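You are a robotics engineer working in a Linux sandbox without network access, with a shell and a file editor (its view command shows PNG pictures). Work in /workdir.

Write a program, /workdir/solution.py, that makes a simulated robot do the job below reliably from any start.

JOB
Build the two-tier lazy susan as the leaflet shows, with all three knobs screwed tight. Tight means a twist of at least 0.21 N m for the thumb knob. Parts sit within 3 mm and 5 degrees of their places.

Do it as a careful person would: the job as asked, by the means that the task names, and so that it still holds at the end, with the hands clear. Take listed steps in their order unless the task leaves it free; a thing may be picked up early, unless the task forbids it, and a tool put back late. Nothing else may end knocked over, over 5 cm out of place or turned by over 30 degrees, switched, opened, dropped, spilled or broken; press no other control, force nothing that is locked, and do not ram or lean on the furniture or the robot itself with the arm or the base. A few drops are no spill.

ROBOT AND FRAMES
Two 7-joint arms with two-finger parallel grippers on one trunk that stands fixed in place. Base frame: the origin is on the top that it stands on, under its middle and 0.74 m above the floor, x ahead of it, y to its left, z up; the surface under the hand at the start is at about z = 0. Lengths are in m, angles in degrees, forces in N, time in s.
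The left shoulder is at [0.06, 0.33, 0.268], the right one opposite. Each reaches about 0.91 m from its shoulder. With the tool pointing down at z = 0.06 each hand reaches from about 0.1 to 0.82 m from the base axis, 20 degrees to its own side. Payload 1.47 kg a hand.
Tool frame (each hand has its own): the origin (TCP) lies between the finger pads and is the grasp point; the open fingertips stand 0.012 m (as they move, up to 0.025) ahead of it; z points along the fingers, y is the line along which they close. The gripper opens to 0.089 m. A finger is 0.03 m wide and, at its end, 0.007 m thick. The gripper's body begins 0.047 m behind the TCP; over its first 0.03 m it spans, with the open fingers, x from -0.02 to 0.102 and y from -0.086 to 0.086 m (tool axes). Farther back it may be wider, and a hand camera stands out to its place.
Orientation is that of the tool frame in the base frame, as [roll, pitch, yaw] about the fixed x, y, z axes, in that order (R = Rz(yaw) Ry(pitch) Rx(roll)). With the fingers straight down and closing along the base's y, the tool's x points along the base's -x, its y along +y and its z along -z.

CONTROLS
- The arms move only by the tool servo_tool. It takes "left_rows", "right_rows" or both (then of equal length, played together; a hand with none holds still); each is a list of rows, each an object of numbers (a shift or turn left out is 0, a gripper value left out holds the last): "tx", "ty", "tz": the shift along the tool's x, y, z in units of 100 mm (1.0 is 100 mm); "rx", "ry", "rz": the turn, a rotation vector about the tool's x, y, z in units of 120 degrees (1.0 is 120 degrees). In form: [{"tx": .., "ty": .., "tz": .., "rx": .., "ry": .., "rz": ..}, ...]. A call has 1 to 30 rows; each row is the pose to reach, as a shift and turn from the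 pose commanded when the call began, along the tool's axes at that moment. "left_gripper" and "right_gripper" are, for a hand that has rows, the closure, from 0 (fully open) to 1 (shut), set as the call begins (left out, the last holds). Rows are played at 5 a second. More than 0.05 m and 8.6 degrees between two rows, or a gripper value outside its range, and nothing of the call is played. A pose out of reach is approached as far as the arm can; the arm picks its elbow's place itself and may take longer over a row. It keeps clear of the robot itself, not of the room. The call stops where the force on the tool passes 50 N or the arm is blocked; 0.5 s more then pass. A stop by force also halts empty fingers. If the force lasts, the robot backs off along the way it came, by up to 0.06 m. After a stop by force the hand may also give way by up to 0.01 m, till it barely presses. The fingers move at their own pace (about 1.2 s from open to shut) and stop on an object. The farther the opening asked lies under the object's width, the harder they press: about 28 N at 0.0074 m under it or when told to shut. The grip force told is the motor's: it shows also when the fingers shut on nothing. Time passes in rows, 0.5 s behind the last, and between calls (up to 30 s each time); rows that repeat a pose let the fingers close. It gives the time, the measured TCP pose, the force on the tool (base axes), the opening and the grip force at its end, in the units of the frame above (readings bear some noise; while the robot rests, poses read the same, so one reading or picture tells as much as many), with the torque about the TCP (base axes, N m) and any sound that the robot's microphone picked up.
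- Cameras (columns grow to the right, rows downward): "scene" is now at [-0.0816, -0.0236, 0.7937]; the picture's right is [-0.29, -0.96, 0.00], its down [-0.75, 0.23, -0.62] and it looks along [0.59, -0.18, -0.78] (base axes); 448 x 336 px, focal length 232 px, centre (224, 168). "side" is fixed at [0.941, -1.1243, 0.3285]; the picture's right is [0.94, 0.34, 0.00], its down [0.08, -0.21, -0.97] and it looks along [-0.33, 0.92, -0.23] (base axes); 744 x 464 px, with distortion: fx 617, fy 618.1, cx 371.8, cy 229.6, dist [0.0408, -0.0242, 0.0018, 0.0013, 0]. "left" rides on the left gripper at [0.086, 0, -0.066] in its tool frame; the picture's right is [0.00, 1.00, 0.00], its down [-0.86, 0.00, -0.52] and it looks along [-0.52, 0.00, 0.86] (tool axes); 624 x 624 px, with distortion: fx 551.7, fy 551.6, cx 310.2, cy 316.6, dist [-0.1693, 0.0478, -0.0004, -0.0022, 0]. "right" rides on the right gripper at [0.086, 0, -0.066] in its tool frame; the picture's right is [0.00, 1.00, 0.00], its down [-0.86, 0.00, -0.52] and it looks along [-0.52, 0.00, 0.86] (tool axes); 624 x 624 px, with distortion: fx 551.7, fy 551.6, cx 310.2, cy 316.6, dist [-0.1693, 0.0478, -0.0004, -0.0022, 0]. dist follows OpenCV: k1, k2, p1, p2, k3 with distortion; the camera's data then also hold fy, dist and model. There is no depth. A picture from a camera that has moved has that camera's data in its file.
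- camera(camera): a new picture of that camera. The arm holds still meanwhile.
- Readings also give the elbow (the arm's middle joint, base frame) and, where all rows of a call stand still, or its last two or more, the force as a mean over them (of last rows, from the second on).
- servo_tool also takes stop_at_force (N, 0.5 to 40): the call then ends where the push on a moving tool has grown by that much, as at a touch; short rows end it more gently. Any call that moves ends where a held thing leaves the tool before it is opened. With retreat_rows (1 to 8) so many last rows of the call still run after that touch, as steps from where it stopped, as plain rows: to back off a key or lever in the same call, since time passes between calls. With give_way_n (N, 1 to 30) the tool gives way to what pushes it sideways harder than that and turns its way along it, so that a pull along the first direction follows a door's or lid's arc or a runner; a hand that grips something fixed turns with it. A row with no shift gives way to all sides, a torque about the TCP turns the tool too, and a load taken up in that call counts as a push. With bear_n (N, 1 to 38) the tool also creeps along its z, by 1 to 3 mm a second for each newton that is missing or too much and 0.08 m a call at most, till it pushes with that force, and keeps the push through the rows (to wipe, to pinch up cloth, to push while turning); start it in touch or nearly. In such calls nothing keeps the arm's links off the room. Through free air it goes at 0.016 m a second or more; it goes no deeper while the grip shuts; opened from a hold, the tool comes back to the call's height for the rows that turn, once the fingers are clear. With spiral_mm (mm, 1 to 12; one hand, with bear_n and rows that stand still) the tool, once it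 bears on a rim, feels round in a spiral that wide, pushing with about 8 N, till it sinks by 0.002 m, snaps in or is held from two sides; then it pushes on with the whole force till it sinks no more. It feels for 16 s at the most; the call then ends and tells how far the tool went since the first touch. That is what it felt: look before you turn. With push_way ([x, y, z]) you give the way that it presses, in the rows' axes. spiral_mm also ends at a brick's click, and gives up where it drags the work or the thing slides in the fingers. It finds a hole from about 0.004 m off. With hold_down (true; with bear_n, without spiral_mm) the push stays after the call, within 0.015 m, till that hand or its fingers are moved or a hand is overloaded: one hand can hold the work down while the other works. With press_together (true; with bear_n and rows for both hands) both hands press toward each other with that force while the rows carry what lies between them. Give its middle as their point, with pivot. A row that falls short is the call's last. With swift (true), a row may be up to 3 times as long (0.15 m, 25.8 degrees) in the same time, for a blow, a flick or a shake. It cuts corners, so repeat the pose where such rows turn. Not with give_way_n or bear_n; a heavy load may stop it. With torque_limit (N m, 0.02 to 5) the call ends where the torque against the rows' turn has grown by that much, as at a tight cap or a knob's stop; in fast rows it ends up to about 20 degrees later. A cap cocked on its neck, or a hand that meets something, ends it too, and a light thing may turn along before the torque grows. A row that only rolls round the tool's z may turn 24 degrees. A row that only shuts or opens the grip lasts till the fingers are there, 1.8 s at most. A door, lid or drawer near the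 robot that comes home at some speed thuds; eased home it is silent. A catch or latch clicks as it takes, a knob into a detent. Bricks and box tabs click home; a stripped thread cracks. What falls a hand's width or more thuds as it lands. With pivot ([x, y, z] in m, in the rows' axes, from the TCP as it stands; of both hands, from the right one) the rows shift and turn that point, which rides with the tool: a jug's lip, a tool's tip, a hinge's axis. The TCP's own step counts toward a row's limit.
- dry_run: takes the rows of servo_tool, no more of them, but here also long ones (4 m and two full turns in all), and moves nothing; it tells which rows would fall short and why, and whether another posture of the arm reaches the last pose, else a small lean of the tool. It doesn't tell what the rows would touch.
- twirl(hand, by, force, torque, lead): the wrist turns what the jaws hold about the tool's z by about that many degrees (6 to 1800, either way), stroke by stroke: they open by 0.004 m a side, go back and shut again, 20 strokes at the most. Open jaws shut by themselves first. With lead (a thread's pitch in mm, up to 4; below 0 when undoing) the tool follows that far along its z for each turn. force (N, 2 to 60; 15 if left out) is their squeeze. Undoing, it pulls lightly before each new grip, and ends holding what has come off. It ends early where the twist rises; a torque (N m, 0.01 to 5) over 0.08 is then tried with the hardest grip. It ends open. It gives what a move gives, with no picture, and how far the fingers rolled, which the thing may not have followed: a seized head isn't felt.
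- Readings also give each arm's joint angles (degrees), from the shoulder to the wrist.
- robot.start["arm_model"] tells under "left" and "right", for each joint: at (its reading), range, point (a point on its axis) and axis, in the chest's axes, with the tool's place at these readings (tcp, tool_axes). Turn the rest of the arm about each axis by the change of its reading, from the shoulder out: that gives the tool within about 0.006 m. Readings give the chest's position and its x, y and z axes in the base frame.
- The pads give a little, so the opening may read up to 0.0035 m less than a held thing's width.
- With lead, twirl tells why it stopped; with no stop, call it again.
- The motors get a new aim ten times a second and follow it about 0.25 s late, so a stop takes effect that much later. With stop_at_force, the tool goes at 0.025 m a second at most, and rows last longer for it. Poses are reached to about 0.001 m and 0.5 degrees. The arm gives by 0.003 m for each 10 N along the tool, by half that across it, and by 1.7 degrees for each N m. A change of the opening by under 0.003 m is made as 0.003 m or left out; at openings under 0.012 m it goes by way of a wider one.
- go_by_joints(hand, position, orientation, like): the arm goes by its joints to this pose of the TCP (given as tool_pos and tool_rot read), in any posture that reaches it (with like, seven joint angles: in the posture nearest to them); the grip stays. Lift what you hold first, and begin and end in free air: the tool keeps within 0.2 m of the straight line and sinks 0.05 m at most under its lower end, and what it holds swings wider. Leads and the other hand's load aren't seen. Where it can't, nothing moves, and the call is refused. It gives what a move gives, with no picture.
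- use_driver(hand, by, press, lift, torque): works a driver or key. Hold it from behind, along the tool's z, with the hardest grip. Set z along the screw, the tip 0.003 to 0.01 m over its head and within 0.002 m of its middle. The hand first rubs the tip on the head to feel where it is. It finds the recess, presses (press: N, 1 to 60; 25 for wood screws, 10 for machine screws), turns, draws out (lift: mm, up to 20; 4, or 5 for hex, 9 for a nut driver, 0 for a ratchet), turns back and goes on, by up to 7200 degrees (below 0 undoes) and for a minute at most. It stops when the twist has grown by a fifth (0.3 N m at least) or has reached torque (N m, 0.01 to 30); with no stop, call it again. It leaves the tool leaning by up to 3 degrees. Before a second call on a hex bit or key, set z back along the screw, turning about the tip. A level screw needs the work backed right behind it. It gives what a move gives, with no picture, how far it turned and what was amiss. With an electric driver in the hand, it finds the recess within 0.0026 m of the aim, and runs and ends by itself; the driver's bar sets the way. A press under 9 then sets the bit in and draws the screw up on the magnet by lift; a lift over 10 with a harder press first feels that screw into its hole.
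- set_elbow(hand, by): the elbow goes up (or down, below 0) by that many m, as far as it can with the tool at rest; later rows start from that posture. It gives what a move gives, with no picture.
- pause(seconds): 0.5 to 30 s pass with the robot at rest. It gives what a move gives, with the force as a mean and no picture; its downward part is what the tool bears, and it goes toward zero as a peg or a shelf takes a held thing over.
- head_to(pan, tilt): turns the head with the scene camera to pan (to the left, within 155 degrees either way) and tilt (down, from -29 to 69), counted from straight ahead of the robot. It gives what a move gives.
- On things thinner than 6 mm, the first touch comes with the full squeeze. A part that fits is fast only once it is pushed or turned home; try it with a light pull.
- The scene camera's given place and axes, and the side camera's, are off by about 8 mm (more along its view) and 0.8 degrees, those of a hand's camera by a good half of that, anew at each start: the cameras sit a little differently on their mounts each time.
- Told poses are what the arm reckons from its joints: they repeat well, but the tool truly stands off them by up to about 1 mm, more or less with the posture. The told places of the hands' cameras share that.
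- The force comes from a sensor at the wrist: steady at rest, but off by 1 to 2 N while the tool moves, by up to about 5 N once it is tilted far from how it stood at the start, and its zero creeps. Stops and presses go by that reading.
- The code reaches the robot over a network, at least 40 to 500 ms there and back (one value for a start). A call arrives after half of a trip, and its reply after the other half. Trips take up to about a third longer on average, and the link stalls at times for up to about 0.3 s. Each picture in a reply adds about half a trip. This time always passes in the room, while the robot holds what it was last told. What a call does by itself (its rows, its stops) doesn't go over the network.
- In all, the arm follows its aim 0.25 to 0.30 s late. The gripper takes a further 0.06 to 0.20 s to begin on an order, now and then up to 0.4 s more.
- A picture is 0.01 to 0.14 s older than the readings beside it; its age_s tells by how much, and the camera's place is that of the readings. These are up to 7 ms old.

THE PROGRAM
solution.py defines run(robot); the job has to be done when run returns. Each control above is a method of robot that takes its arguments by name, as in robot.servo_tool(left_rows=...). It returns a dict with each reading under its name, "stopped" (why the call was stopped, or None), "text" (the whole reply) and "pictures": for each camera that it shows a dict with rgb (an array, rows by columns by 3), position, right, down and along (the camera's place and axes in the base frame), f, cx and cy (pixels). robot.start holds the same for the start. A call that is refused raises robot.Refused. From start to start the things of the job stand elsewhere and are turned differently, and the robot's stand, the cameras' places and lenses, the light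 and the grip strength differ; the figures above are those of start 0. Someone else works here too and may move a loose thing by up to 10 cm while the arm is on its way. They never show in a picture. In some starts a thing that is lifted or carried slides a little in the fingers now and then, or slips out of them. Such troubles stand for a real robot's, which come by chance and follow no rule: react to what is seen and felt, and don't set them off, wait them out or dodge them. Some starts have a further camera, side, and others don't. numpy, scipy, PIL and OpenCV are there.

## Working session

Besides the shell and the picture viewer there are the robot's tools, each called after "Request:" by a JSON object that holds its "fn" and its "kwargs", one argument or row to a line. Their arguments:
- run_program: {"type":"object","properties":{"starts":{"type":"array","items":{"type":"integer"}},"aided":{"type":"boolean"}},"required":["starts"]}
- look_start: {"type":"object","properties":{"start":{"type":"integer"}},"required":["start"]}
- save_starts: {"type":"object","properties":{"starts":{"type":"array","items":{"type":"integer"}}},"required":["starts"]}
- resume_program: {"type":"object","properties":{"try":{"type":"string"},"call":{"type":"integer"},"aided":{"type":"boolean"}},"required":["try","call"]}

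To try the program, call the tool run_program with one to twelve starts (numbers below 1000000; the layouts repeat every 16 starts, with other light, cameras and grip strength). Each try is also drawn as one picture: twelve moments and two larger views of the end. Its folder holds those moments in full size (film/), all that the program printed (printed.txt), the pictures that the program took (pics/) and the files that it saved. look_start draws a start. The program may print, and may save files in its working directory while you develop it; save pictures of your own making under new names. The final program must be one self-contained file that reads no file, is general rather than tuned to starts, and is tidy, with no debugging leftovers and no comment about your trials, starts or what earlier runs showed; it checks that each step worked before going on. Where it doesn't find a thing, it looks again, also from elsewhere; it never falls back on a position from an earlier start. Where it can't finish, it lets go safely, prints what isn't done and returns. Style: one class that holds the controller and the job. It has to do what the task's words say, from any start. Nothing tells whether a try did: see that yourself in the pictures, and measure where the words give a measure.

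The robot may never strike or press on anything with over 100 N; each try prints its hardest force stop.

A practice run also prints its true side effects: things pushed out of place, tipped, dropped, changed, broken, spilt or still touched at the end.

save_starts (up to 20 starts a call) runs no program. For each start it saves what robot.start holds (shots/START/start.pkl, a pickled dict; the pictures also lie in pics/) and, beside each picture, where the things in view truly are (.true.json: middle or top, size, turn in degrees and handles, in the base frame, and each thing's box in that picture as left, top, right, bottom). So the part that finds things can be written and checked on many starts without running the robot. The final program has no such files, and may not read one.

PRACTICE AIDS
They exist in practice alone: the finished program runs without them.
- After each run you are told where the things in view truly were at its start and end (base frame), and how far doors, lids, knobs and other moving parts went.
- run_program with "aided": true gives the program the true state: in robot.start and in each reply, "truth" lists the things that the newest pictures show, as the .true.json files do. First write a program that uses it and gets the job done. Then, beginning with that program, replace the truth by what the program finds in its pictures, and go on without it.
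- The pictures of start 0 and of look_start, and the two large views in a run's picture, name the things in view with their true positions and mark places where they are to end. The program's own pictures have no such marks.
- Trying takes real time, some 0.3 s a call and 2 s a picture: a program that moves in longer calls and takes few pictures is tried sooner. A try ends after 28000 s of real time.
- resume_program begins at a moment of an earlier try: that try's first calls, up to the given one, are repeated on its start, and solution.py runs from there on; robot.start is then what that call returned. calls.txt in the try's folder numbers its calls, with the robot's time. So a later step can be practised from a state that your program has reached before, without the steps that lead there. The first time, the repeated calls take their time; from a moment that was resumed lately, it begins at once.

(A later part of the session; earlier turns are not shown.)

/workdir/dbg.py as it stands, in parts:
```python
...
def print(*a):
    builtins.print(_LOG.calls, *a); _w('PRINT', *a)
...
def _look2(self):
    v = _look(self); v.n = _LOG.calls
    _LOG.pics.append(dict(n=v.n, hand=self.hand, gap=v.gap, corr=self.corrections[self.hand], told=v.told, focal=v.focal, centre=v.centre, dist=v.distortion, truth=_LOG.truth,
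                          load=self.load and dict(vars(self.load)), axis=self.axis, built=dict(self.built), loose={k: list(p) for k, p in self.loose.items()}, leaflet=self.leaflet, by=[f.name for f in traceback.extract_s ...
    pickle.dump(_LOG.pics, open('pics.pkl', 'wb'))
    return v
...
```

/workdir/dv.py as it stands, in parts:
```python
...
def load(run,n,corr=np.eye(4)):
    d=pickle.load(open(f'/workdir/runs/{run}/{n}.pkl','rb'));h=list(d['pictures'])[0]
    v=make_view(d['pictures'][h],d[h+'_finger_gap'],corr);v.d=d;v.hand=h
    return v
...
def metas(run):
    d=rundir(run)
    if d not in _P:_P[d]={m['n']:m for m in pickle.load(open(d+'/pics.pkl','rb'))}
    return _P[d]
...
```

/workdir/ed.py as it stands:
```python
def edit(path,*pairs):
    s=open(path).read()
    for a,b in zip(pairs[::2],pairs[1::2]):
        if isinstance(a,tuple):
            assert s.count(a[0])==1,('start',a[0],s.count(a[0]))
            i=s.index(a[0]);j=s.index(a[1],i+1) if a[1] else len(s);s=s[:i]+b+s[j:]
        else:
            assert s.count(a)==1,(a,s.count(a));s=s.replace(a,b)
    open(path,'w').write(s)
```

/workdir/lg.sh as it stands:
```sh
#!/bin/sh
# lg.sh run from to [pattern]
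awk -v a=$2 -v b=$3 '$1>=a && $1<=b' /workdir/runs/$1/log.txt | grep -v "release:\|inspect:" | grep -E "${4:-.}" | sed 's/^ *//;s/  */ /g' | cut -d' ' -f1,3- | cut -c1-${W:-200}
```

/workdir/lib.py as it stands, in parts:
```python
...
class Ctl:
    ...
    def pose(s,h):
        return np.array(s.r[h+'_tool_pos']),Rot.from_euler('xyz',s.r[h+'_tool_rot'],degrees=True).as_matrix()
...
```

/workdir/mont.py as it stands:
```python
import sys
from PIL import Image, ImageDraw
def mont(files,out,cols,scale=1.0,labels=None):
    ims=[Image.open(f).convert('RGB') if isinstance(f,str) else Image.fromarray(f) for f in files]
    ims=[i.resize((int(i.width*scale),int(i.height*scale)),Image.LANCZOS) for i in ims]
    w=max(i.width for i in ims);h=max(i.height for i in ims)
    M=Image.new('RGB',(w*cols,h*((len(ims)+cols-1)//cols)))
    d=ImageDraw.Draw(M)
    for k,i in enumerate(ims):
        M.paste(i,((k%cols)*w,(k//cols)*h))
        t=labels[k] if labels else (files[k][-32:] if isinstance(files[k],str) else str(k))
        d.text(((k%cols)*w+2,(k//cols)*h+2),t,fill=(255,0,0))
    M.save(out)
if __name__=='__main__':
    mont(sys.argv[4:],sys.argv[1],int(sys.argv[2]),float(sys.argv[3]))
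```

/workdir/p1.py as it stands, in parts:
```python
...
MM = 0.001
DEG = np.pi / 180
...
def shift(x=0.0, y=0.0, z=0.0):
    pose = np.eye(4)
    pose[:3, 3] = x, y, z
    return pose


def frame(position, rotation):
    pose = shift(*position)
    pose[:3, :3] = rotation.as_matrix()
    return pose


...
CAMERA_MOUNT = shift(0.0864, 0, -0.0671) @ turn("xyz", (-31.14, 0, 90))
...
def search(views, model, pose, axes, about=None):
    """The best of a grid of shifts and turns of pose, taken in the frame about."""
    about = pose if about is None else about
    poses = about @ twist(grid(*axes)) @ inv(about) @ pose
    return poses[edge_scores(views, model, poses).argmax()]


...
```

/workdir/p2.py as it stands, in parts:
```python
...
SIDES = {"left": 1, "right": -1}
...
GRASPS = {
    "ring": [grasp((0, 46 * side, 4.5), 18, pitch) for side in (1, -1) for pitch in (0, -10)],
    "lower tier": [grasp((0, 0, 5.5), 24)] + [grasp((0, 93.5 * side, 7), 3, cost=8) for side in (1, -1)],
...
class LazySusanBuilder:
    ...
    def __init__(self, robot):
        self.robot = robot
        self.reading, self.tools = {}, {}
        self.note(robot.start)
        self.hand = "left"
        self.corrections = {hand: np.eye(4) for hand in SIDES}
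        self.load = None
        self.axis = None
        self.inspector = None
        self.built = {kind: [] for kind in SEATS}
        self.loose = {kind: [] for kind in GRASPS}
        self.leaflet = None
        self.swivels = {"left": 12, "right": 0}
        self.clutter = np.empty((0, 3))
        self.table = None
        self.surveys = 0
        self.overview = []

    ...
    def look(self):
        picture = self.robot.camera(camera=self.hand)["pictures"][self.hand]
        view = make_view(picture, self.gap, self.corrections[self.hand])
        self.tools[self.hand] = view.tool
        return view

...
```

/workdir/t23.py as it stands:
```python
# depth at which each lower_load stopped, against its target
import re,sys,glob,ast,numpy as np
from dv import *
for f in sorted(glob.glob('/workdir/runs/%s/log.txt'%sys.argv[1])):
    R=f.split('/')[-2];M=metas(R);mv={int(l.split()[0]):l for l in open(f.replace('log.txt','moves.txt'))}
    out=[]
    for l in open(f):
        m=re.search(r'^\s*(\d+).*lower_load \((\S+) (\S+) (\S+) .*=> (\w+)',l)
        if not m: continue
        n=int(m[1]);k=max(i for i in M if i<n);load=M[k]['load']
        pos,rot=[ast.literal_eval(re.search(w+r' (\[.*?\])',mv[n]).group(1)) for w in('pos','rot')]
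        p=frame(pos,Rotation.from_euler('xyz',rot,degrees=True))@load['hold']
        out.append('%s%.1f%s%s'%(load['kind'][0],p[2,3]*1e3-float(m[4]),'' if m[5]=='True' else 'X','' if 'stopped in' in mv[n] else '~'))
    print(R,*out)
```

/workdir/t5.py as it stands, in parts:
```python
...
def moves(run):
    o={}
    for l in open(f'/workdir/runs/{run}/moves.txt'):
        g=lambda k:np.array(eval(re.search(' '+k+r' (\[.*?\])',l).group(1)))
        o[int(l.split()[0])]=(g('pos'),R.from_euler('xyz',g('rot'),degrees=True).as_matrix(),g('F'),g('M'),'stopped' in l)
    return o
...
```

```bash
cd /workdir && cp p1.py p1_017.py && cp p2.py p2_017.py
grep -E "^ *(13|15|28|54|60|66|78|86|94) " runs/017_start19/moves.txt | sed -E 's/ F .* j / j /' | cut -c1-170; echo; W=200 ./lg.sh 017_start17 58 76; awk '($1>=66 && $1<=78)' runs/017_start17/moves.txt | sed -E 's/stopped in row/sir/' | cut -c1-260; grep -n "50 N\|passed\|too high" runs/017_start17/moves.txt | head -3 | cut -c1-400
```

```text
  13   33.7 servo r n15  pos [0.5007, -0.0598, 0.3598] rot [-179.7, 3.1, -0.2] j [7, 12, 27, 82, -4, 90, 34]  
  15   37.0 servo r n12  pos [0.5023, -0.4009, 0.3652] rot [179.8, 3.0, -0.2] j [-14, -3, 6, 97, 0, 89, -9]  
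  28   58.7 servo r n12  pos [0.5036, -0.4509, 0.3638] rot [-179.9, 3.0, 0.3] j [-14, -1, 0, 95, -1, 89, -15]  
  54  105.7 servo r n20  pos [0.5004, -0.4294, 0.196] rot [-179.8, -7.6, -92.6] j [-9, -2, -1, 125, -9, 56, 88]  
  60  116.3 servo r n7  pos [0.5401, -0.1964, 0.3448] rot [179.8, -24.0, 0.2] j [9, -14, 8, 120, -7, 51, 20]  
  66  124.0 servo r n7  pos [0.6016, -0.2463, 0.3447] rot [-179.9, -12.1, 0.0] j [3, 4, 7, 97, -3, 68, 10]  
  78  138.8 servo r n7  pos [0.4997, -0.6252, 0.3452] rot [179.9, -26.0, 0.3] j [4, -8, -41, 112, 13, 54, -44]  
  86  153.2 servo r n7  pos [0.5402, -0.1963, 0.3456] rot [179.8, -23.8, 0.0] j [-12, -15, 27, 120, 0, 51, 16]  
  94  164.7 servo r n7  pos [0.6013, -0.2466, 0.3451] rot [179.8, -12.2, 0.1] j [12, 4, -2, 97, -2, 68, 10]  

58 refit [v58] upper tier (474.4 552.9 15.3 y-0.8 t2.3) => (475.7 555.7 14.4 y-0.8 t0.4) T<473.0 552.0 9.0 y-91.0 t0> 
58 calibrate upper tier (474.4 552.9 15.3 y-0.8 t2.3) => None (5.5 2.4 6.4 y1.1 t0.4) 
58 take_stock [v19 v21 v23 v25 v27 v42 v44 v46 v48 v50] => None axis (520.2 245.0 0.5 y0.0 t0.0) {ring:[(659.6 422.9 10.5 y0.0 t0.8)] lower tier:[(546.5 12.9 9.4 y19.3 t0.2)] post:[(681.2 -99.0 9.8 y-
58 add: ring
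63 refit [v61 v63] base (520.2 245.0 0.5 y0.0 t0.0) 0.009 [] [] => (520.3 244.7 -2.0 y0.0 t1.4) T<521.0 246.0 0.0 y-25.0 t0> 
63 refit [v61 v63] ring (520.3 244.7 10.0 y0.0 t0.0) 0.009 => None T<660.0 425.0 9.0 y90.0 t0> 
63 refit [v61 v63] base (520.3 244.7 -2.0 y0.0 t0.0) 0.009 [] [] => (520.3 244.7 -2.0 y0.0 t1.4) T<521.0 246.0 0.0 y-25.0 t0> 
63 inspect => None axis (520.3 244.7 -2.0 y0.0 t0.0) built [] 
63 pick: Plan[0.1 left ring at (659.6 422.9 10.5 y0.0 t0.8) tool (660.0 376.9 39.9 y0.0 t179.2) -> (520.3 244.7 10.0 y-15.0 t0.0) tool (508.4 200.3 39.5 y-15.0 t180.0)]
68 refit [v68] ring (659.6 422.9 10.5 y0.0 t0.8) => (660.1 423.1 10.0 y-0.0 t0.2) T<660.0 425.0 9.0 y90.0 t0> 
68 refit [v68] ring (660.1 423.1 10.0 y-0.0 t0.2) => (660.1 423.1 10.0 y-0.0 t0.2) T<660.0 425.0 9.0 y90.0 t0> 
70 refit [v68 v70] ring (660.1 423.1 10.0 y-0.0 t0.2) => (660.0 423.0 9.9 y-0.0 t0.0) T<660.0 425.0 9.0 y90.0 t0> 
70 refit [v70] ring (660.0 423.0 9.9 y-0.0 t0.0) => (659.9 423.0 9.7 y-0.0 t0.1) T<660.0 425.0 9.0 y90.0 t0> 
74 PRINT Setback: the fingers didn't close on the ring
74 let_go:
76 survey:
  66  176.0 servo l n1 {'_gripper': 0.32} pos [0.5635, 0.4082, 0.3201] rot [-179.8, 0.1, 8.7] F [-0.1, -0.1, 0.1] M [0.01, -0.01, 0.01] gap 0.0601 gf 0.1 j [-16, 6, 8, 94, -1, 80, 1]  
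  67  179.2 servo l n12  pos [0.6642, 0.4287, 0.1197] rot [179.8, -4.9, 60.3] F [0.2, -0.4, -0.1] M [0.06, 0.03, 0.02] gap 0.0601 gf 0.1 j [-8, 31, 0, 93, -5, 52, 55]  
  69  183.2 servo l n14  pos [0.6611, 0.3777, 0.0597] rot [-179.9, 0.1, 0.0] F [0.0, 0.0, 0.1] M [-0.01, 0.0, 0.01] gap 0.0601 gf 0.1 j [-15, 38, 12, 94, -10, 50, 2]  
  71  185.3 servo l n4 {'at_force': 12} pos [0.6603, 0.3771, 0.0599] rot [-179.9, 0.1, 0.0] F [0.0, 0.0, 0.1] M [0.0, 0.0, 0.01] gap 0.0601 gf 0.1 j [-15, 37, 12, 94, -10, 50, 2]  
  72  186.9 servo l n1 {'_gripper': 0.62} pos [0.6602, 0.3771, 0.0591] rot [-179.9, 0.1, 0.0] F [0.0, -0.1, 0.0] M [0.01, 0.0, 0.01] gap 0.0341 gf 0.1 j [-15, 37, 12, 94, -10, 50, 2]  
  73  189.1 servo l n7 {'at_force': 5} pos [0.66, 0.377, 0.0395] rot [-179.9, 0.1, 0.0] F [-0.1, -0.2, 0.2] M [0.03, -0.02, 0.0] gap 0.0341 gf 0.1 j [-14, 39, 12, 95, -10, 47, 2]  
  74  191.1 servo l n1 {'_gripper': 1.0} pos [0.661, 0.3771, 0.043] rot [-179.9, 0.1, 0.0] F [0.2, 0.1, 0.7] M [-0.01, 0.04, 0.01] gap 0.0 gf 22.1 j [-14, 39, 12, 94, -10, 48, 2] sir 1 (left hand): the held thing left the tool; the commanded pose is now the me
  75  192.5 servo l n1 {'_gripper': 0.84} pos [0.6611, 0.3771, 0.0428] rot [-179.9, 0.1, 0.0] F [0.0, -0.1, 0.0] M [0.02, 0.0, 0.01] gap 0.0141 gf 0.1 j [-14, 39, 12, 94, -10, 48, 2]  
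  76  198.1 servo l n24 {'at_force': 12} pos [0.6607, 0.3772, 0.1431] rot [-179.9, 0.1, 0.0] F [0.1, -0.1, -0.1] M [0.01, 0.02, 0.0] gap 0.0141 gf 0.1 j [-15, 31, 13, 90, -8, 60, 0]  
  77  200.3 servo l n1 {'_gripper': 0.0} pos [0.6607, 0.3773, 0.1427] rot [-179.9, 0.1, 0.0] F [0.2, -0.1, -0.1] M [0.02, 0.04, 0.0] gap 0.0889 gf 0.0 j [-15, 31, 13, 90, -8, 60, 0]  
  78  203.5 servo l n12  pos [0.5999, 0.1091, 0.3397] rot [-179.7, -12.2, -0.1] F [-0.1, -0.1, -0.2] M [0.01, -0.01, 0.0] gap 0.0889 gf 0.0 j [5, 12, 22, 87, -11, 70, 29]  
108: 162  399.2 servo l n1 {'_gripper': 1.0} pos [0.653, 0.4653, 0.0432] rot [179.9, -0.2, 15.0] F [-0.2, -0.1, 1.7] M [0.01, -0.01, 0.01] gap 0.0 gf 22.5 j [-6, 39, -8, 93, 7, 48, -2] stopped in row 1 (left hand): the force on the tool passed its limit at 50 N (the readings are from after the stop); the commanded pose is now the measured one {'stops so far': '1, the hardest at 50 N', 'stopped in 
109: 163  400.6 servo l n1 {'_gripper': 0.84} pos [0.653, 0.4653, 0.043] rot [179.9, -0.2, 15.0] F [0.0, -0.2, 0.6] M [0.04, 0.0, 0.02] gap 0.0141 gf 0.1 j [-6, 40, -8, 93, 7, 48, -2]  {'stops so far': '1, the hardest at 50 N'}
110: 164  406.2 servo l n24 {'at_force': 12} pos [0.6528, 0.4653, 0.143] rot [179.9, -0.3, 15.0] F [-0.1, -0.3, 0.8] M [0.04, -0.02, 0.0] gap 0.0141 gf 0.0 j [-5, 31, -10, 89, 6, 60, -1]  {'stops so far': '1, the hardest at 50 N'}
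```

```bash
cd /workdir
grep -n -A22 "^MODELS" p1.py | cut -c1-170; grep -n -A4 "^def fingertip" p1.py; awk '($1>=13 && $1<=19) || ($1>=52 && $1<=63)' runs/017_start19/moves.txt | sed -E 's/ F .* j / j /' | cut -c1-150; python - <<'E'
from dv import *
M=metas('017_start19')
for n in sorted(M)[:22]:
    m=M[n];print(n,np.round((m['told']@inv(CAMERA_MOUNT))[:3,3]*1e3,1),end='; ')
E
```

```text
109:MODELS = {
110-    "base": [solid(75, 0, 11.5), solid(38, 11.5, 16), solid(5, 18, 39)],
111-    "ring": [solid(55, 1.5, 8.8, bore=38.9)],
112-    "lower tier": [solid(95, 0, 24, bore=92), solid(94, 0, 4), solid(12, 4, 14, bore=5.2),
113-                   *placed([solid(9.3, 4, 22, bore=7.2, sides=4)], STATIONS)],
114-    "post": [solid(6, 0, 98, sides=4), *POST_TOP],
115-    "upper tier": [solid(95, 0, 15.8, bore=92), solid(94, 0, 4), *placed([solid(4, 3.9, 4)], STATIONS)],
116-    "knob": [solid(7.9, 0, 16.7), solid(13.3, 16.7, 29.4)],
117-}
118-SEATS = {
119-    "base": [shift()],
120-    "ring": [shift(z=0.012)],
121-    "lower tier": [shift(z=0.022)],
122-    "post": [station @ shift(z=0.026) for station in STATIONS],
123-    "upper tier": [shift(z=0.126)],
124-    "knob": [station @ shift(z=0.130) for station in STATIONS],
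125-}
126-LEAFLET_LEAN = turn("y", -29)
127-LEAFLET_DRAWINGS = [(-0.152, 0.063), (-0.051, 0.057), (0.05, 0.076), (0.151, 0.07), (0.05, 0.204), (0.151, 0.178)]
128-
129-CAMERA_MOUNT = shift(0.0864, 0, -0.0671) @ turn("xyz", (-31.14, 0, 90))
130-
131-
136:def fingertip(gap):
137-    """How far the fingertips stand ahead of the TCP at this opening."""
138-    return np.sqrt(0.055 ** 2 - (gap / 2 - 0.009) ** 2) - 0.030
139-
140-
  13   33.7 servo r n15  pos [0.5007, -0.0598, 0.3598] rot [-179.7, 3.1, -0.2] j [7, 12, 27, 82, -4, 90, 34]  
  15   37.0 servo r n12  pos [0.5023, -0.4009, 0.3652] rot [179.8, 3.0, -0.2] j [-14, -3, 6, 97, 0, 89, -9]  
  16   37.8 servo r n1 {'_gripper': 0.0} pos [0.5023, -0.4005, 0.3652] rot [179.7, 3.0, -0.2] j [-14, -3, 6, 97, 0, 89, -9]  
  17   39.6 servo r n6 {'at_force': 12} pos [0.5023, -0.4001, 0.3754] rot [179.7, 3.0, -0.2] j [-14, -3, 6, 95, 0, 90, -9]  
  18   41.7 servo r n7  pos [0.5413, -0.5001, 0.3197] rot [-179.9, 0.1, -19.1] j [-19, 6, 0, 94, 0, 80, 0]  
  19   42.5 go_by r n0  pos [0.5412, -0.5, 0.3197] rot [-179.9, 0.1, -19.6] j [-19, 6, 0, 94, 0, 79, 0]  
  52   95.3 servo r n7  pos [0.5, -0.6256, 0.3446] rot [-180.0, -25.9, 0.3] j [-11, -7, -27, 112, 16, 54, -46]  
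  54  105.7 servo r n20  pos [0.5004, -0.4294, 0.196] rot [-179.8, -7.6, -92.6] j [-9, -2, -1, 125, -9, 56, 88]  
  55  106.5 servo r n1 {'_gripper': 0.0} pos [0.5003, -0.4297, 0.1962] rot [-179.8, -7.6, -92.6] j [-9, -2, -1, 125, -9, 56, 88]  
  56  108.8 servo r n8 {'at_force': 12} pos [0.501, -0.4299, 0.22] rot [-179.8, -7.6, -92.6] j [-9, -4, -1, 123, -9, 60, 88]  
  57  109.6 servo r n1 {'_gripper': 0.0} pos [0.501, -0.4299, 0.2198] rot [-179.8, -7.6, -92.6] j [-9, -4, -1, 123, -9, 60, 88]  
  58  114.1 servo r n19  pos [0.5411, -0.0597, 0.339] rot [179.8, -23.9, -0.3] j [14, -1, 19, 107, -16, 55, 41]  
  60  116.3 servo r n7  pos [0.5401, -0.1964, 0.3448] rot [179.8, -24.0, 0.2] j [9, -14, 8, 120, -7, 51, 20]  
  61  117.2 servo r n1 {'_gripper': 0.0} pos [0.5402, -0.196, 0.3447] rot [179.8, -23.9, 0.3] j [9, -14, 8, 120, -7, 51, 21]  
  62  119.0 servo r n6 {'at_force': 12} pos [0.5405, -0.1959, 0.3552] rot [179.8, -23.9, 0.3] j [9, -14, 8, 118, -6, 52, 20]  
  63  119.9 servo r n1 {'_gripper': 0.0} pos [0.5405, -0.1959, 0.3552] rot [179.8, -23.9, 0.3] j [9, -14, 8, 118, -6, 52, 20]  
8 [500.6  59.5 360.9]; 10 [499.  400.5 359.6]; 14 [498.4 -59.5 355.9]; 21 [498.9 109.2 359.4]; 23 [500.7 450.5 360.7]; 27 [ 496.2 -109.8  355.5]; 34 [498.4 160.2 358.4]; 36 [500.4 500.  358.6]; 40 [ 496.5 -159.   354.4]; 42 [ 499.  -500.6  359.4]; 45 [500.3 -84.6 336.6]; 47 [ 501.  -219.9  339.3]; 49 [ 499.8 -355.5  339.8]; 51 [ 499.9 -489.9  339.5]; 53 [ 500.2 -625.   339.8]; 59 [541.  -59.1 334.6]; 65 [ 599.  -108.8  335.4]; 71 [499.5 -84.4 336. ]; 73 [ 500.5 -220.4  340.3]; 75 [ 500.9 -355.5  340. ]; 77 [ 500.1 -489.5  340.1]; 85 [537.8 -59.2 336.7]; 
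```

```bash
cd /workdir && sed -n '/^def make_view/,/^def [a-z_]*(/p' p1.py | head -40; sed -n '/^def correct_view/,/^$/p' p1.py; cat > t26.py <<'E'
from dv import *
import re,ast,sys
for f in sorted(glob.glob('/workdir/runs/%s/moves.txt'%sys.argv[1])):
    R=f.split('/')[-2];M=metas(R);mv={int(l.split()[0]):l for l in open(f)};o={'left':[],'right':[]}
    for n,m in M.items():
        if n-1 in mv:
            pos,rot=[ast.literal_eval(re.search(w+r' (\[.*?\])',mv[n-1]).group(1)) for w in('pos','rot')]
            D=inv(frame(pos,Rotation.from_euler('xyz',rot,degrees=True)))@m['told']@inv(CAMERA_MOUNT)
            o[m['hand']].append(np.r_[D[:3,3]*1e3,Rotation.from_matrix(D[:3,:3]).as_rotvec()/DEG])
    print(R[9:],*['%s %s sd%s'%(h[0],np.round(np.mean(v,0),1),np.round(np.std(v,0)[:3],1)) for h,v in o.items()])
E
python t26.py '01[67]*'
```

```text
def make_view(picture, gap, correction):
    """A hand camera's picture with its lens, its pose and the tool's pose."""
    axes = np.c_[picture["right"], picture["down"], picture["along"]]
    told = frame(picture["position"], Rotation.from_matrix(axes))
    rgb = np.ascontiguousarray(picture["rgb"], np.uint8)
    view = SimpleNamespace(
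        rgb=rgb, tone=cv2.GaussianBlur(np.sqrt(rgb.astype(np.float32) + 8), (0, 0), 0.8),
        focal=np.array([picture["f"], picture.get("fy", picture["f"])]),
        centre=np.array([picture["cx"], picture["cy"]]),
        distortion=np.asarray(picture.get("dist", np.zeros(5)), float),
        told=told, tool=told @ inv(CAMERA_MOUNT), gap=gap, edges=None, dark=None)
    correct_view(view, correction)
    return view


def correct_view(view, correction):
def correct_view(view, correction):
    """Sets the camera's true pose and masks the fingers out."""
    view.pose = view.told @ correction
    view.hidden = np.ones(view.rgb.shape[:2], np.uint8)
    view.hidden[4:-4, 4:-4] = 0
    for low, high in finger_boxes(view.gap):
        paint(view.hidden, view, apply(view.tool, grid(*zip(low, high))), border=4)

1 l [ 0.2 -0.5 -0.  -0.   0.   0. ] sd[0.4 0.2 0.2] r [ 0.5  0.5 -0.4 -0.   0.   0. ] sd[0.6 0.3 0.3]
11 l [ 0.2  0.3 -0.1 -0.  -0.   0.1] sd[0.4 0.3 0.3] r [ 0.3 -0.7 -0.5 -0.   0.   0.1] sd[0.5 0.4 0.2]
12 l [ 0.3 -0.3  0.2  0.   0.  -0. ] sd[0.3 0.3 0.2] r [-0.   0.3 -0.2 -0.   0.  -0. ] sd[0.3 0.3 0.2]
13 l [ 0.3 -0.4 -0.1  0.  -0.  -0. ] sd[0.4 0.3 0.2] r [ 0.   0.5 -0.5  0.  -0.  -0. ] sd[0.4 0.4 0.2]
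14 l [ 0.2 -0.3  0.2  0.   0.  -0. ] sd[0.4 0.2 0.2] r [ 0.1  0.4 -0.1 -0.   0.  -0. ] sd[0.4 0.3 0.2]
15 l [-0.1 -0.   0.1 -0.  -0.   0. ] sd[0.3 0.3 0.2] r [ 0.4  0.1 -0.  -0.  -0.   0. ] sd[0.3 0.3 0.2]
4 l [ 0.5  0.2 -0.   0.   0.   0.1] sd[0.3 0.3 0.2] r [-0.1 -0.5 -0.5 -0.   0.   0.1] sd[0.5 0.3 0.2]
5 l [ 0.3  0.4 -0.   0.   0.   0. ] sd[0.4 0.3 0.2] r [ 0.3 -0.6 -0.4  0.   0.1 -0. ] sd[0.5 0.3 0.2]
6 l [ 0.4  0.1  0.3  0.  -0.  -0. ] sd[0.2 0.3 0.2] r [-0.2  0.  -0.1  0.  -0.  -0. ] sd[0.3 0.3 0.2]
7 l [ 0.4 -0.   0.1  0.  -0.  -0. ] sd[0.3 0.4 0.2] r [ 0.1 -0.1 -0.1  0.  -0.  -0. ] sd[0.4 0.4 0.2]
8 l [ 0.1  0.5  0.   0.  -0.   0. ] sd[0.  0.1 0. ] r [-0.  -0.3 -0.3 -0.  -0.  -0. ] sd[0.2 0.3 0.2]
9 l [-0.2  0.1 -0.  -0.   0.   0. ] sd[0.3 0.3 0.2] r [ 0.7 -0.2 -0.3 -0.   0.   0. ] sd[0.3 0.5 0.2]
16 l [-0.1  0.3  0.1 -0.  -0.   0. ] sd[0.3 0.3 0.2] r [ 0.4 -0.3 -0.1 -0.  -0.   0. ] sd[0.3 0.3 0.2]
17 l [-0.2  0.   0.2  0.  -0.  -0. ] sd[0.2 0.3 0.2] r [ 0.6 -0.2  0.  -0.  -0.  -0. ] sd[0.2 0.4 0.2]
18 l [ 0.2 -0.3  0.3  0.1 -0.  -0. ] sd[0.3 0.2 0.2] r [ 0.3  0.3  0.1  0.1  0.  -0.1] sd[0.3 0.2 0.2]
19 l [-0.2  0.3  0.2 -0.  -0.  -0. ] sd[0.1 0.2 0.2] r [-2.  -0.5  4.  -0.   0.  -0. ] sd[0.2 0.2 0.2]
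20 l [ 0.2  0.5 -0.2  0.  -0.1 -0.1] sd[0.4 0.3 0.2] r [ 0.  -0.4 -0.6  0.  -0.1 -0.1] sd[0.5 0.3 0.2]
23 l [ 0.2  0.3 -0.  -0.  -0.   0. ] sd[0.4 0.3 0.2] r [ 0.3 -0.4 -0.4  0.  -0.   0. ] sd[0.5 0.3 0.2]
24 l [ 0.3 -0.3  0.1  0.  -0.  -0. ] sd[0.4 0.2 0.2] r [-0.1  0.3 -0.3  0.   0.  -0. ] sd[0.3 0.3 0.2]
26 l [ 0.1  0.4  0.1 -0.1  0.   0. ] sd[0.4 0.3 0.2] r [ 0.3 -0.4 -0.2 -0.1 -0.   0. ] sd[0.3 0.3 0.2]
27 l [-0.2 -0.5 -0.2  0.1 -0.   0. ] sd[0.4 0.4 0.2] r [ 0.6  0.2 -0.5  0.1 -0.   0. ] sd[0.5 0.3 0.2]
28 l [-0.  -0.2  0.1  0.   0.  -0. ] sd[0.3 0.3 0.2] r [ 0.4  0.5 -0.3 -0.   0.  -0. ] sd[0.4 0.3 0.2]
29 l [ 0.2 -0.3  0.2 -0.   0.   0. ] sd[0.3 0.3 0.2] r [ 0.3  0.3  0.  -0.  -0.   0. ] sd[0.4 0.3 0.2]
8 l [ 0.4  0.3  0.2 -0.  -0.  -0. ] sd[0.3 0.4 0.2] r [-0.  -0.3 -0.3 -0.  -0.  -0. ] sd[0.4 0.2 0.2]
```

```bash
cd /workdir && cat > e_.py <<'E'
from ed import edit
edit('p1.py',
'''def make_view(picture, gap, correction):
    """A hand camera's picture with its lens, its pose and the tool's pose."""
    axes = np.c_[picture["right"], picture["down"], picture["along"]]
    told = frame(picture["position"], Rotation.from_matrix(axes))
''',
'''def told_pose(picture):
    return frame(picture["position"], Rotation.from_matrix(np.c_[picture["right"], picture["down"], picture["along"]]))


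def told_mount(picture, tool):
    """Where the robot takes a hand camera to sit on the tool; offsets within the readings' noise are ignored."""
    offset = (inv(tool @ CAMERA_MOUNT) @ told_pose(picture))[:3, 3]
    return CAMERA_MOUNT @ shift(*offset * (np.abs(offset) > 1.2 * MM))


def make_view(picture, gap, mount, correction):
    """A hand camera's picture with its lens, its pose and the tool's pose."""
    told = told_pose(picture)
''',
'tool=told @ inv(CAMERA_MOUNT)','tool=told @ inv(mount)')
edit('p2.py',
'''        self.corrections = {hand''','''        self.mounts = {hand: told_mount(robot.start["pictures"][hand], self.tools[hand]) for hand in SIDES}
        self.corrections = {hand''',
'make_view(picture, self.gap, self.corrections[self.hand])','make_view(picture, self.gap, self.mounts[self.hand], self.corrections[self.hand])',
'46 * side, 4.5)','46 * side, 2.2)')
edit('dbg.py','corr=self.corrections[self.hand],','corr=self.corrections[self.hand], mount=self.mounts[self.hand],')
E
python e_.py; grep -n "make_view" *.py | grep -v "^p[12]\|^solution\|^e_" | cut -c1-260
python - <<'E'
import pickle,sys
sys.path.insert(0,'/workdir')
from p1 import *
for s in range(20):
    d=pickle.load(open(f'/workdir/shots/{s}/start.pkl','rb'))
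    print(s,*[np.round((inv(frame(d[h+'_tool_pos'],Rotation.from_euler('xyz',d[h+'_tool_rot'],degrees=True))@CAMERA_MOUNT)@told_pose(d['pictures'][h]))[:3,3]*1e3,1) for h in('left','right')],end=' | ')
E
```

```text
dv.py:7:    v=make_view(d['pictures'][h],d[h+'_finger_gap'],corr);v.d=d;v.hand=h
dv.py:38:    v=make_view(dict(rgb=rgb,position=T[:3,3],right=T[:3,0],down=T[:3,1],along=T[:3,2],f=m['focal'][0],fy=m['focal'][1],cx=m['centre'][0],cy=m['centre'][1],dist=m['dist']),m['gap'],m['corr'] if corr is None else corr)
vis.py:27:def make_view(picture):
0 [ 0.2 -0.8 -0.1] [-0.   0.4  0.3] | 1 [ 0.6 -0.   0. ] [-0.6  0.5 -0.2] | 2 [-0.3  0.7  0.2] [-0.7 -0.3 -0.8] | 3 [0.3 0.3 3.1] [-0.4  0.2 -0.5] | 4 [-0.6  0.5  0.1] [ 0.4 -0.2 -0.8] | 5 [-0.8 -0.2  0.2] [ 0.5  0.2 -0.4] | 6 [-0.1 -0.1  0.3] [-0.1 -0.2 -0.4] | 7 [-0.   0.5  0.3] [ 0.1 -1.  -0.4] | 8 [-0.6 -0.1  0.2] [ 0.4 -0.2 -0.4] | 9 [-0.1 -0.6 -0.1] [ 0.3  0.6 -0.2] | 10 [-0.4  0.3  0.2] [ 0.1 -0.  -0.5] | 11 [-0.6 -0.1 -0.1] [ 0.6  0.3 -0.5] | 12 [ 0.4 -0.   0.6] [-0.5  0.  -0.2] | 13 [0.2 0.5 0.2] [-0.8  0.3 -0.4] | 14 [0.1 0.1 0.3] [-0.5  0.4 -0. ] | 15 [ 0.1 -0.5 -0.2] [0.1 0.4 0.3] | 16 [-0.2 -0.6 -0. ] [0.6 0.6 0.1] | 17 [ 0.3 -0.6 -0. ] [ 0.2  0.2 -0.1] | 18 [0.1 0.2 0.2] [-0.5  0.1  0.2] | 19 [-0.3 -0.6 -0.2] [0.5 0.3 4.4] | 
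```

```bash
cd /workdir && W=210 ./lg.sh 017_start29 180 465 'PRINT|pick|held_pose|lower_load|take_stock|inspect =|put_down|upper tier .*=>' | sed -E 's/upper tier/UT/g; s/\[v[0-9 v]*\]//' | head -70
```

```text
183 held_pose  post (0.3 0.2 95.7 y-0.2 t179.7) => (0.3 0.2 95.7 y-0.2 t179.7) world (491.4 -87.1 78.9 y-1.7 t0.2)T<491.0 -86.0 78.0 y88.0 t0> 
185 held_pose  post (0.3 0.2 95.7 y-0.2 t179.7) => (0.3 0.2 95.7 y-0.2 t179.7) world (492.8 -87.2 50.6 y-1.7 t0.2)T<492.0 -86.0 50.0 y88.0 t0> 
187 lower_load (492.6 -86.8 27.1 y-1.9 t0.0) 0.023 => True 
194 inspect => None axis (493.5 -20.1 1.1 y28.4 t0.0) built [(66.0 0.0 26.0 y0.0 t0.0) (-33.0 57.2 26.0 y120.0 t0.0) (-33.0 -57.2 26.0 y-120.0 t0.0)] 
194 pick: Plan[0.5 right UT at (481.8 303.4 10.8 y24.8 t0.4) tool (396.8 264.1 40.2 y114.8 t179.6) -> (493.5 -20.1 127.1 y-91.6 t0.0) tool (496.1 73.4 157.1 y-1.6 t180.0)]
199 refit  UT (481.8 303.4 10.8 y24.8 t0.4) => (484.3 301.5 10.3 y24.1 t0.2) T<482.0 303.0 9.0 y55.0 t0> 
199 refit  UT (484.3 301.5 10.3 y24.1 t0.2) => (484.2 301.6 10.2 y24.1 t0.3) T<482.0 303.0 9.0 y55.0 t0> 
201 refit  UT (484.3 301.5 10.3 y24.1 t0.2) => (484.2 301.7 10.2 y24.1 t0.5) T<482.0 303.0 9.0 y55.0 t0> 
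201 refit  UT (484.2 301.7 10.2 y24.1 t0.5) => (483.9 302.1 10.1 y24.0 t0.3) T<482.0 303.0 9.0 y55.0 t0> 
209 held_pose  UT (0.3 93.1 32.9 y89.9 t178.1) => (-1.1 93.8 31.6 y90.7 t178.8) world (493.6 -20.4 161.3 y-92.2 t0.9)T<494.0 -19.0 154.0 y-64.0 t2> 
211 held_pose  UT (0.3 93.1 32.9 y89.9 t178.1) => (-1.1 93.8 31.7 y90.7 t178.8) world (493.2 -20.4 147.8 y-91.6 t0.3)T<494.0 -19.0 139.0 y-64.0 t2> 
213 lower_load (493.5 -20.1 127.1 y-91.6 t0.0) 0.019 => False 
215 held_pose  UT (0.3 93.1 32.9 y89.9 t178.1) => (-1.1 93.9 30.7 y90.6 t179.3) world (494.2 -20.2 147.1 y-91.6 t0.2)T<495.0 -19.0 140.0 y-64.0 t2> 
217 lower_load (493.5 -20.1 127.1 y-91.6 t0.0) 0.019 => False 
219 held_pose  UT (0.3 93.1 32.9 y89.9 t178.1) => (-1.1 93.9 30.8 y90.6 t179.2) world (494.8 -20.3 146.5 y-91.1 t0.2)T<496.0 -19.0 139.0 y-63.0 t2> 
221 lower_load (494.7 -20.1 127.1 y-91.6 t0.0) 0.019 => False 
223 held_pose  UT (0.3 93.1 32.9 y89.9 t178.1) => (-1.0 93.9 30.7 y90.6 t179.3) world (494.1 -20.7 145.7 y-91.6 t0.5)T<495.0 -19.0 138.0 y-64.0 t2> 
225 lower_load (492.3 -20.1 127.1 y-91.6 t0.0) 0.019 => False 
227 held_pose  UT (0.3 93.1 32.9 y89.9 t178.1) => (-0.9 93.9 30.7 y90.5 t179.2) world (493.7 -20.4 146.8 y-91.6 t0.2)T<495.0 -19.0 139.0 y-64.0 t2> 
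229 lower_load (493.5 -21.3 127.1 y-91.6 t0.0) 0.019 => False 
231 held_pose  UT (0.3 93.1 32.9 y89.9 t178.1) => (-0.9 93.9 30.8 y90.5 t179.1) world (494.0 -20.9 146.2 y-91.6 t0.2)T<495.0 -19.0 138.0 y-64.0 t2> 
233 lower_load (493.6 -18.9 127.1 y-91.6 t0.0) 0.019 => False 
235 held_pose  UT (0.3 93.1 32.9 y89.9 t178.1) => (-0.8 93.9 30.7 y90.5 t179.1) world (494.0 -20.7 146.0 y-91.5 t0.2)T<495.0 -19.0 138.0 y-64.0 t2> 
237 lower_load (496.2 -20.1 127.1 y-91.6 t0.0) 0.019 => False 
239 held_pose  UT (0.3 93.1 32.9 y89.9 t178.1) => (-0.8 94.0 30.7 y90.4 t179.0) world (494.4 -20.1 146.6 y-91.5 t0.2)T<495.0 -18.0 139.0 y-64.0 t2> 
241 lower_load (490.8 -20.0 127.1 y-91.6 t0.0) 0.019 => False 
243 held_pose  UT (0.3 93.1 32.9 y89.9 t178.1) => (-0.6 94.0 30.7 y90.3 t179.0) world (493.5 -20.2 146.2 y-91.4 t0.4)T<494.0 -18.0 138.0 y-64.0 t2> 
245 lower_load (497.9 -20.2 127.1 y-91.6 t0.0) 0.019 => False 
247 held_pose  UT (0.3 93.1 32.9 y89.9 t178.1) => (-0.6 94.0 30.7 y90.3 t178.9) world (494.6 -19.5 146.3 y-91.6 t0.1)T<495.0 -18.0 138.0 y-64.0 t2> 
249 lower_load (489.1 -20.0 127.1 y-91.6 t0.0) 0.019 => False 
250 PRINT Setback: the UT didn't go into its place
250 put_down: (484.2 301.7 10.2 y24.1 t0.5)
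280 take_stock  => None axis (494.5 -18.3 1.1 y28.4 t0.0) {ring:[] lower tier:[] post:[] UT:[(482.1 303.2 10.5 y21.3 t0.4)] knob:[(716.6 389.8 30.6 y18
285 refit  UT (494.5 -18.3 127.1 y28.4 t0.0) 0.009 [ ] => None T<482.0 303.0 9.0 y52.0 t0> 
285 inspect => None axis (492.7 -19.5 1.3 y28.8 t0.0) built [] 
287 pick: Plan[0.2 left UT at (482.1 303.2 10.5 y21.3 t0.4) tool (423.4 230.2 39.9 y-38.7 t179.6) -> (492.7 -19.5 127.3 y28.8 t0.0) tool (444.3 -99.5 157.3 y-31.2 t180.0)]
290 refit  UT (482.1 303.2 10.5 y21.3 t0.4) => (482.7 302.5 10.1 y21.2 t0.2) T<482.0 303.0 9.0 y52.0 t0> 
290 refit  UT (482.7 302.5 10.1 y21.2 t0.2) => (482.7 302.5 10.1 y21.2 t0.2) T<482.0 303.0 9.0 y52.0 t0> 
292 refit  UT (482.7 302.5 10.1 y21.2 t0.2) => (482.7 302.3 9.8 y21.3 t0.5) T<482.0 303.0 9.0 y52.0 t0> 
292 refit  UT (482.7 302.3 9.8 y21.3 t0.5) => (482.9 302.0 10.1 y21.2 t0.3) T<482.0 303.0 9.0 y52.0 t0> 
300 held_pose  UT (-0.9 -93.3 32.5 y-60.4 t178.4) => (-1.0 -90.9 42.4 y-60.0 t174.0) world (492.0 -20.9 148.2 y28.5 t4.4)T<494.0 -21.0 143.0 y57.0 t3> 
300 PRINT Setback: the UT slid in the fingers
300 put_down: (482.7 302.3 9.8 y21.3 t0.5)
330 take_stock  => None axis (493.9 -19.1 1.3 y28.8 t0.0) {ring:[] lower tier:[] post:[] UT:[(483.3 301.6 10.6 y19.9 t0.2)] knob:[(662.0 291.5 8.9 y0.0
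337 refit  UT (493.9 -19.1 127.3 y28.8 t0.0) 0.009 [ ] => None T<484.0 301.0 9.0 y50.0 t0> 
337 inspect => None axis (493.4 -20.2 0.8 y28.4 t0.0) built [] 
337 pick: Plan[0.4 right UT at (483.3 301.6 10.6 y19.9 t0.2) tool (395.3 269.7 40.2 y109.9 t179.8) -> (493.4 -20.2 126.8 y-91.6 t0.0) tool (496.0 73.3 156.8 y-1.6 t180.0)]
342 refit  UT (483.3 301.6 10.6 y19.9 t0.2) => (485.6 299.9 10.2 y19.2 t0.2) T<484.0 301.0 9.0 y50.0 t0> 
342 refit  UT (485.6 299.9 10.2 y19.2 t0.2) => (485.6 299.9 10.2 y19.2 t0.4) T<484.0 301.0 9.0 y50.0 t0> 
344 refit  UT (485.6 299.9 10.2 y19.2 t0.2) => (485.6 300.0 10.2 y19.2 t0.3) T<484.0 301.0 9.0 y50.0 t0> 
344 refit  UT (485.6 300.0 10.2 y19.2 t0.3) => (485.6 299.9 10.1 y19.0 t0.3) T<484.0 301.0 9.0 y50.0 t0> 
351 PRINT Setback: a move was cut short: stopped in row 10 (right hand): the held thing left the tool; the commanded pose is now the measured one
377 take_stock  => None axis (492.1 -19.1 0.8 y28.4 t0.0) {ring:[] lower tier:[] post:[] UT:[] knob:[(661.9 291.5 10.0 y0.0 t0.0) (716.9 389.9 31.1 y18
382 refit  UT (492.1 -19.1 126.8 y28.4 t0.0) 0.009 [ ] => None T<513.0 208.0 1.0 y30.0 t11> 
382 inspect => None axis (492.8 -19.6 1.2 y28.8 t0.0) built [] 
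382 PRINT Setback: no loose UT was seen
410 take_stock  => None axis (494.2 -18.5 1.2 y28.8 t0.0) {ring:[] lower tier:[] post:[] UT:[] knob:[(716.7 389.7 30.4 y180.0 t180.0) (662.2 291.4 9.8 
415 refit  UT (494.2 -18.5 127.2 y28.8 t0.0) 0.009 [ ] => None T<513.0 208.0 1.0 y30.0 t11> 
415 inspect => None axis (493.2 -20.1 1.0 y28.3 t0.0) built [] 
415 PRINT Setback: no loose UT was seen
441 take_stock  => None axis (493.3 -18.6 1.0 y28.3 t0.0) {ring:[] lower tier:[] post:[] UT:[(512.0 207.6 14.8 y2.0 t2.2)] knob:[(662.0 291.6 9.1 y0.0 
448 refit  UT (493.3 -18.6 127.0 y28.3 t0.0) 0.009 [ ] => None T<513.0 208.0 1.0 y30.0 t11> 
448 inspect => None axis (492.6 -19.6 1.2 y28.9 t0.0) built [] 
450 pick: Plan[0.5 left UT at (512.0 207.6 14.8 y2.0 t2.2) tool (433.1 159.2 47.6 y-58.0 t177.8) -> (492.6 -19.6 127.2 y28.9 t0.0) tool (444.2 -99.7 157.2 y-31.1 t180.0)]
453 refit  UT (512.0 207.6 14.8 y2.0 t2.2) => (513.0 206.5 28.6 y0.5 t11.5) T<513.0 208.0 1.0 y30.0 t11> 
453 refit  UT (513.0 206.5 28.6 y0.5 t11.5) => (513.0 206.5 28.6 y0.5 t11.5) T<513.0 208.0 1.0 y30.0 t11> 
455 refit  UT (513.0 206.5 28.6 y0.5 t11.5) => (512.9 206.3 28.4 y0.5 t11.1) T<513.0 208.0 1.0 y30.0 t11> 
455 refit  UT (512.9 206.3 28.4 y0.5 t11.1) => (512.9 206.2 28.6 y0.5 t11.2) T<513.0 208.0 1.0 y30.0 t11> 
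463 held_pose  UT (0.0 -93.2 32.9 y-60.0 t178.3) => (0.0 -91.2 44.3 y-59.9 t174.3) world (492.6 -21.4 146.7 y28.5 t4.1)T<493.0 -21.0 138.0 y59.0 t5> 
463 PRINT Setback: the UT slid in the fingers
```

```bash
cd /workdir && sed -i "7s/d\[h+'_finger_gap'\],corr/d[h+'_finger_gap'],CAMERA_MOUNT,corr/; 38s/m\['gap'\],m\['corr'\]/m['gap'],m.get('mount',CAMERA_MOUNT),m['corr']/" dv.py; awk '($1>=203 && $1<=222)' runs/017_start29/moves.txt | sed -E 's/stopped in row/sir/; s/ j \[[^]]*\]//' | cut -c1-200; python t23.py '017*'
```

```text
 203  523.4 servo r n1 {'_gripper': 0.79} pos [0.3984, 0.2641, 0.0673] rot [179.8, 0.3, 113.9] F [0.1, -0.3, 0.0] M [0.06, 0.04, -0.01] gap 0.0191 gf 0.1  
 204  526.3 servo r n10 {'at_force': 5} pos [0.3987, 0.2641, 0.0401] rot [179.8, 0.3, 113.9] F [0.1, -0.1, -0.1] M [0.02, 0.03, -0.02] gap 0.0191 gf 0.1  
 205  528.0 servo r n1 {'_gripper': 1.0} pos [0.3985, 0.2641, 0.0399] rot [179.8, 0.3, 114.0] F [-0.1, -0.1, 0.0] M [0.09, 0.06, 0.02] gap 0.0032 gf 25.0  
 207  531.2 servo r n9 {'at_force': 12} pos [0.3985, 0.2645, 0.0679] rot [180.0, 0.3, 113.9] F [0.0, -0.7, -1.4] M [0.05, 0.14, -0.03] gap 0.0029 gf 25.2  
 208  537.0 servo r n24  pos [0.4966, 0.0744, 0.1899] rot [178.1, -0.4, -1.5] F [0.2, -0.4, -1.4] M [0.18, 0.05, -0.03] gap 0.002 gf 24.6  
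 210  540.0 servo r n6 {'at_force': 12} pos [0.4953, 0.0744, 0.1775] rot [178.9, -0.4, -0.9] F [0.2, -0.4, -1.4] M [0.19, 0.04, -0.02] gap 0.002 gf 24.5  
 212  542.5 servo r n4 {'at_force': 12} pos [0.4955, 0.0747, 0.1752] rot [178.6, 0.2, -0.9] F [0.0, -0.5, -1.5] M [0.2, 0.02, -0.02] gap 0.002 gf 24.4  
 213  545.0 servo r n24 {'at_force': 3.5} pos [0.4957, 0.0749, 0.1711] rot [178.5, 0.3, -0.9] F [-0.1, -0.1, 0.3] M [0.07, 0.11, -0.03] gap 0.002 gf 24.5 sir 8 (right hand): the force on the tool chan
 214  546.9 servo r n5 {'at_force': 12} pos [0.4962, 0.0744, 0.1765] rot [179.2, -0.2, -1.0] F [0.1, -0.4, -1.5] M [0.2, 0.03, -0.02] gap 0.002 gf 23.8  
 216  549.5 servo r n4 {'at_force': 12} pos [0.4953, 0.0744, 0.1754] rot [179.2, -0.2, -1.0] F [0.2, -0.2, -1.6] M [0.18, 0.05, -0.02] gap 0.002 gf 24.5  
 217  551.9 servo r n24 {'at_force': 3.5} pos [0.4952, 0.0744, 0.1719] rot [179.0, -0.1, -1.0] F [0.2, -0.2, 0.2] M [0.09, 0.14, -0.03] gap 0.002 gf 24.7 sir 8 (right hand): the force on the tool chan
 218  553.6 servo r n4 {'at_force': 12} pos [0.4962, 0.0742, 0.1763] rot [179.5, -0.6, -0.5] F [-0.2, -0.4, -1.6] M [0.2, -0.01, -0.03] gap 0.002 gf 25.0  
 220  556.2 servo r n4 {'at_force': 12} pos [0.4966, 0.0742, 0.1759] rot [179.4, -0.1, -1.0] F [0.0, -0.3, -1.4] M [0.19, 0.03, -0.02] gap 0.002 gf 24.8  
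 221  558.6 servo r n24 {'at_force': 3.5} pos [0.4964, 0.0746, 0.1717] rot [179.1, 0.2, -1.0] F [0.1, -0.3, 0.0] M [0.11, 0.11, -0.02] gap 0.002 gf 24.6 sir 8 (right hand): the force on the tool chang
 222  560.5 servo r n5 {'at_force': 12} pos [0.4963, 0.0739, 0.1761] rot [179.7, -0.9, -1.0] F [0.3, -0.3, -1.4] M [0.19, 0.08, -0.03] gap 0.002 gf 24.9  
017_start16 r1.4 l2.1 p2.2 p0.6 p2.8 u0.7 k-0.4 k-0.7 k-0.7
017_start17 r1.0 l2.7 p2.1 p0.7 p0.7 u-0.0 k-0.7 k-0.5 k3.1X k2.9X k3.1X k-1.1
017_start18 r1.7 l1.8 p1.8 p0.4 p2.4 u13.5X u13.1X u13.3X u14.7X u11.6X u10.5X u14.0X u12.8X u12.5X u11.2X u-3.0X~ u-0.8 k-0.1 k8.5X k8.3X k8.6X k8.6X k8.5X k8.5X k8.6X k-1.7~ k-0.7
017_start19
017_start20 r1.2 l1.2 p1.2 p0.1 p-0.3 u-1.1 k0.4 k-0.0 k0.1
017_start23 r2.0 l1.6 p1.5 p14.7X p15.5X p14.9X p-0.2 p-0.1 u-1.8 k-0.3 k0.0 k-0.4
017_start24 r1.1 l1.3 p2.0 p-0.4 u0.2 k-0.6 k-0.3 k-0.3
017_start26 r1.1 l1.5 p0.6 p0.8 p0.0 u14.3X u14.9X u13.3X u8.1X u12.9X u13.7X u12.6X u5.9X u13.9X u3.6X u14.2X u14.7X u14.7X u15.9X u13.2X u15.8X u15.6X u-2.5X~ u15.8X u-0.5 k0.1 k-0.6 k0.2
017_start27 r1.2 l1.1 p1.4 p-0.3 p0.2 u-1.3 k-0.8 k-1.2~ k-0.5
017_start28 r0.8 l13.9X l1.6 p2.2 p0.4 p0.3 u0.3 k0.0 k-0.4 k2.8X k1.5X k1.3
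017_start29 r1.0 l4.8 p0.1 p-0.7 p-0.6 u14.9X u14.7X u15.4X u14.9X u15.4X u14.9X u15.5X u14.6X u14.7X u14.1X
017_start8 r0.5 l2.8 p1.6 p0.7 p0.1 u-0.7 k1.1 k-0.8 k0.3
```

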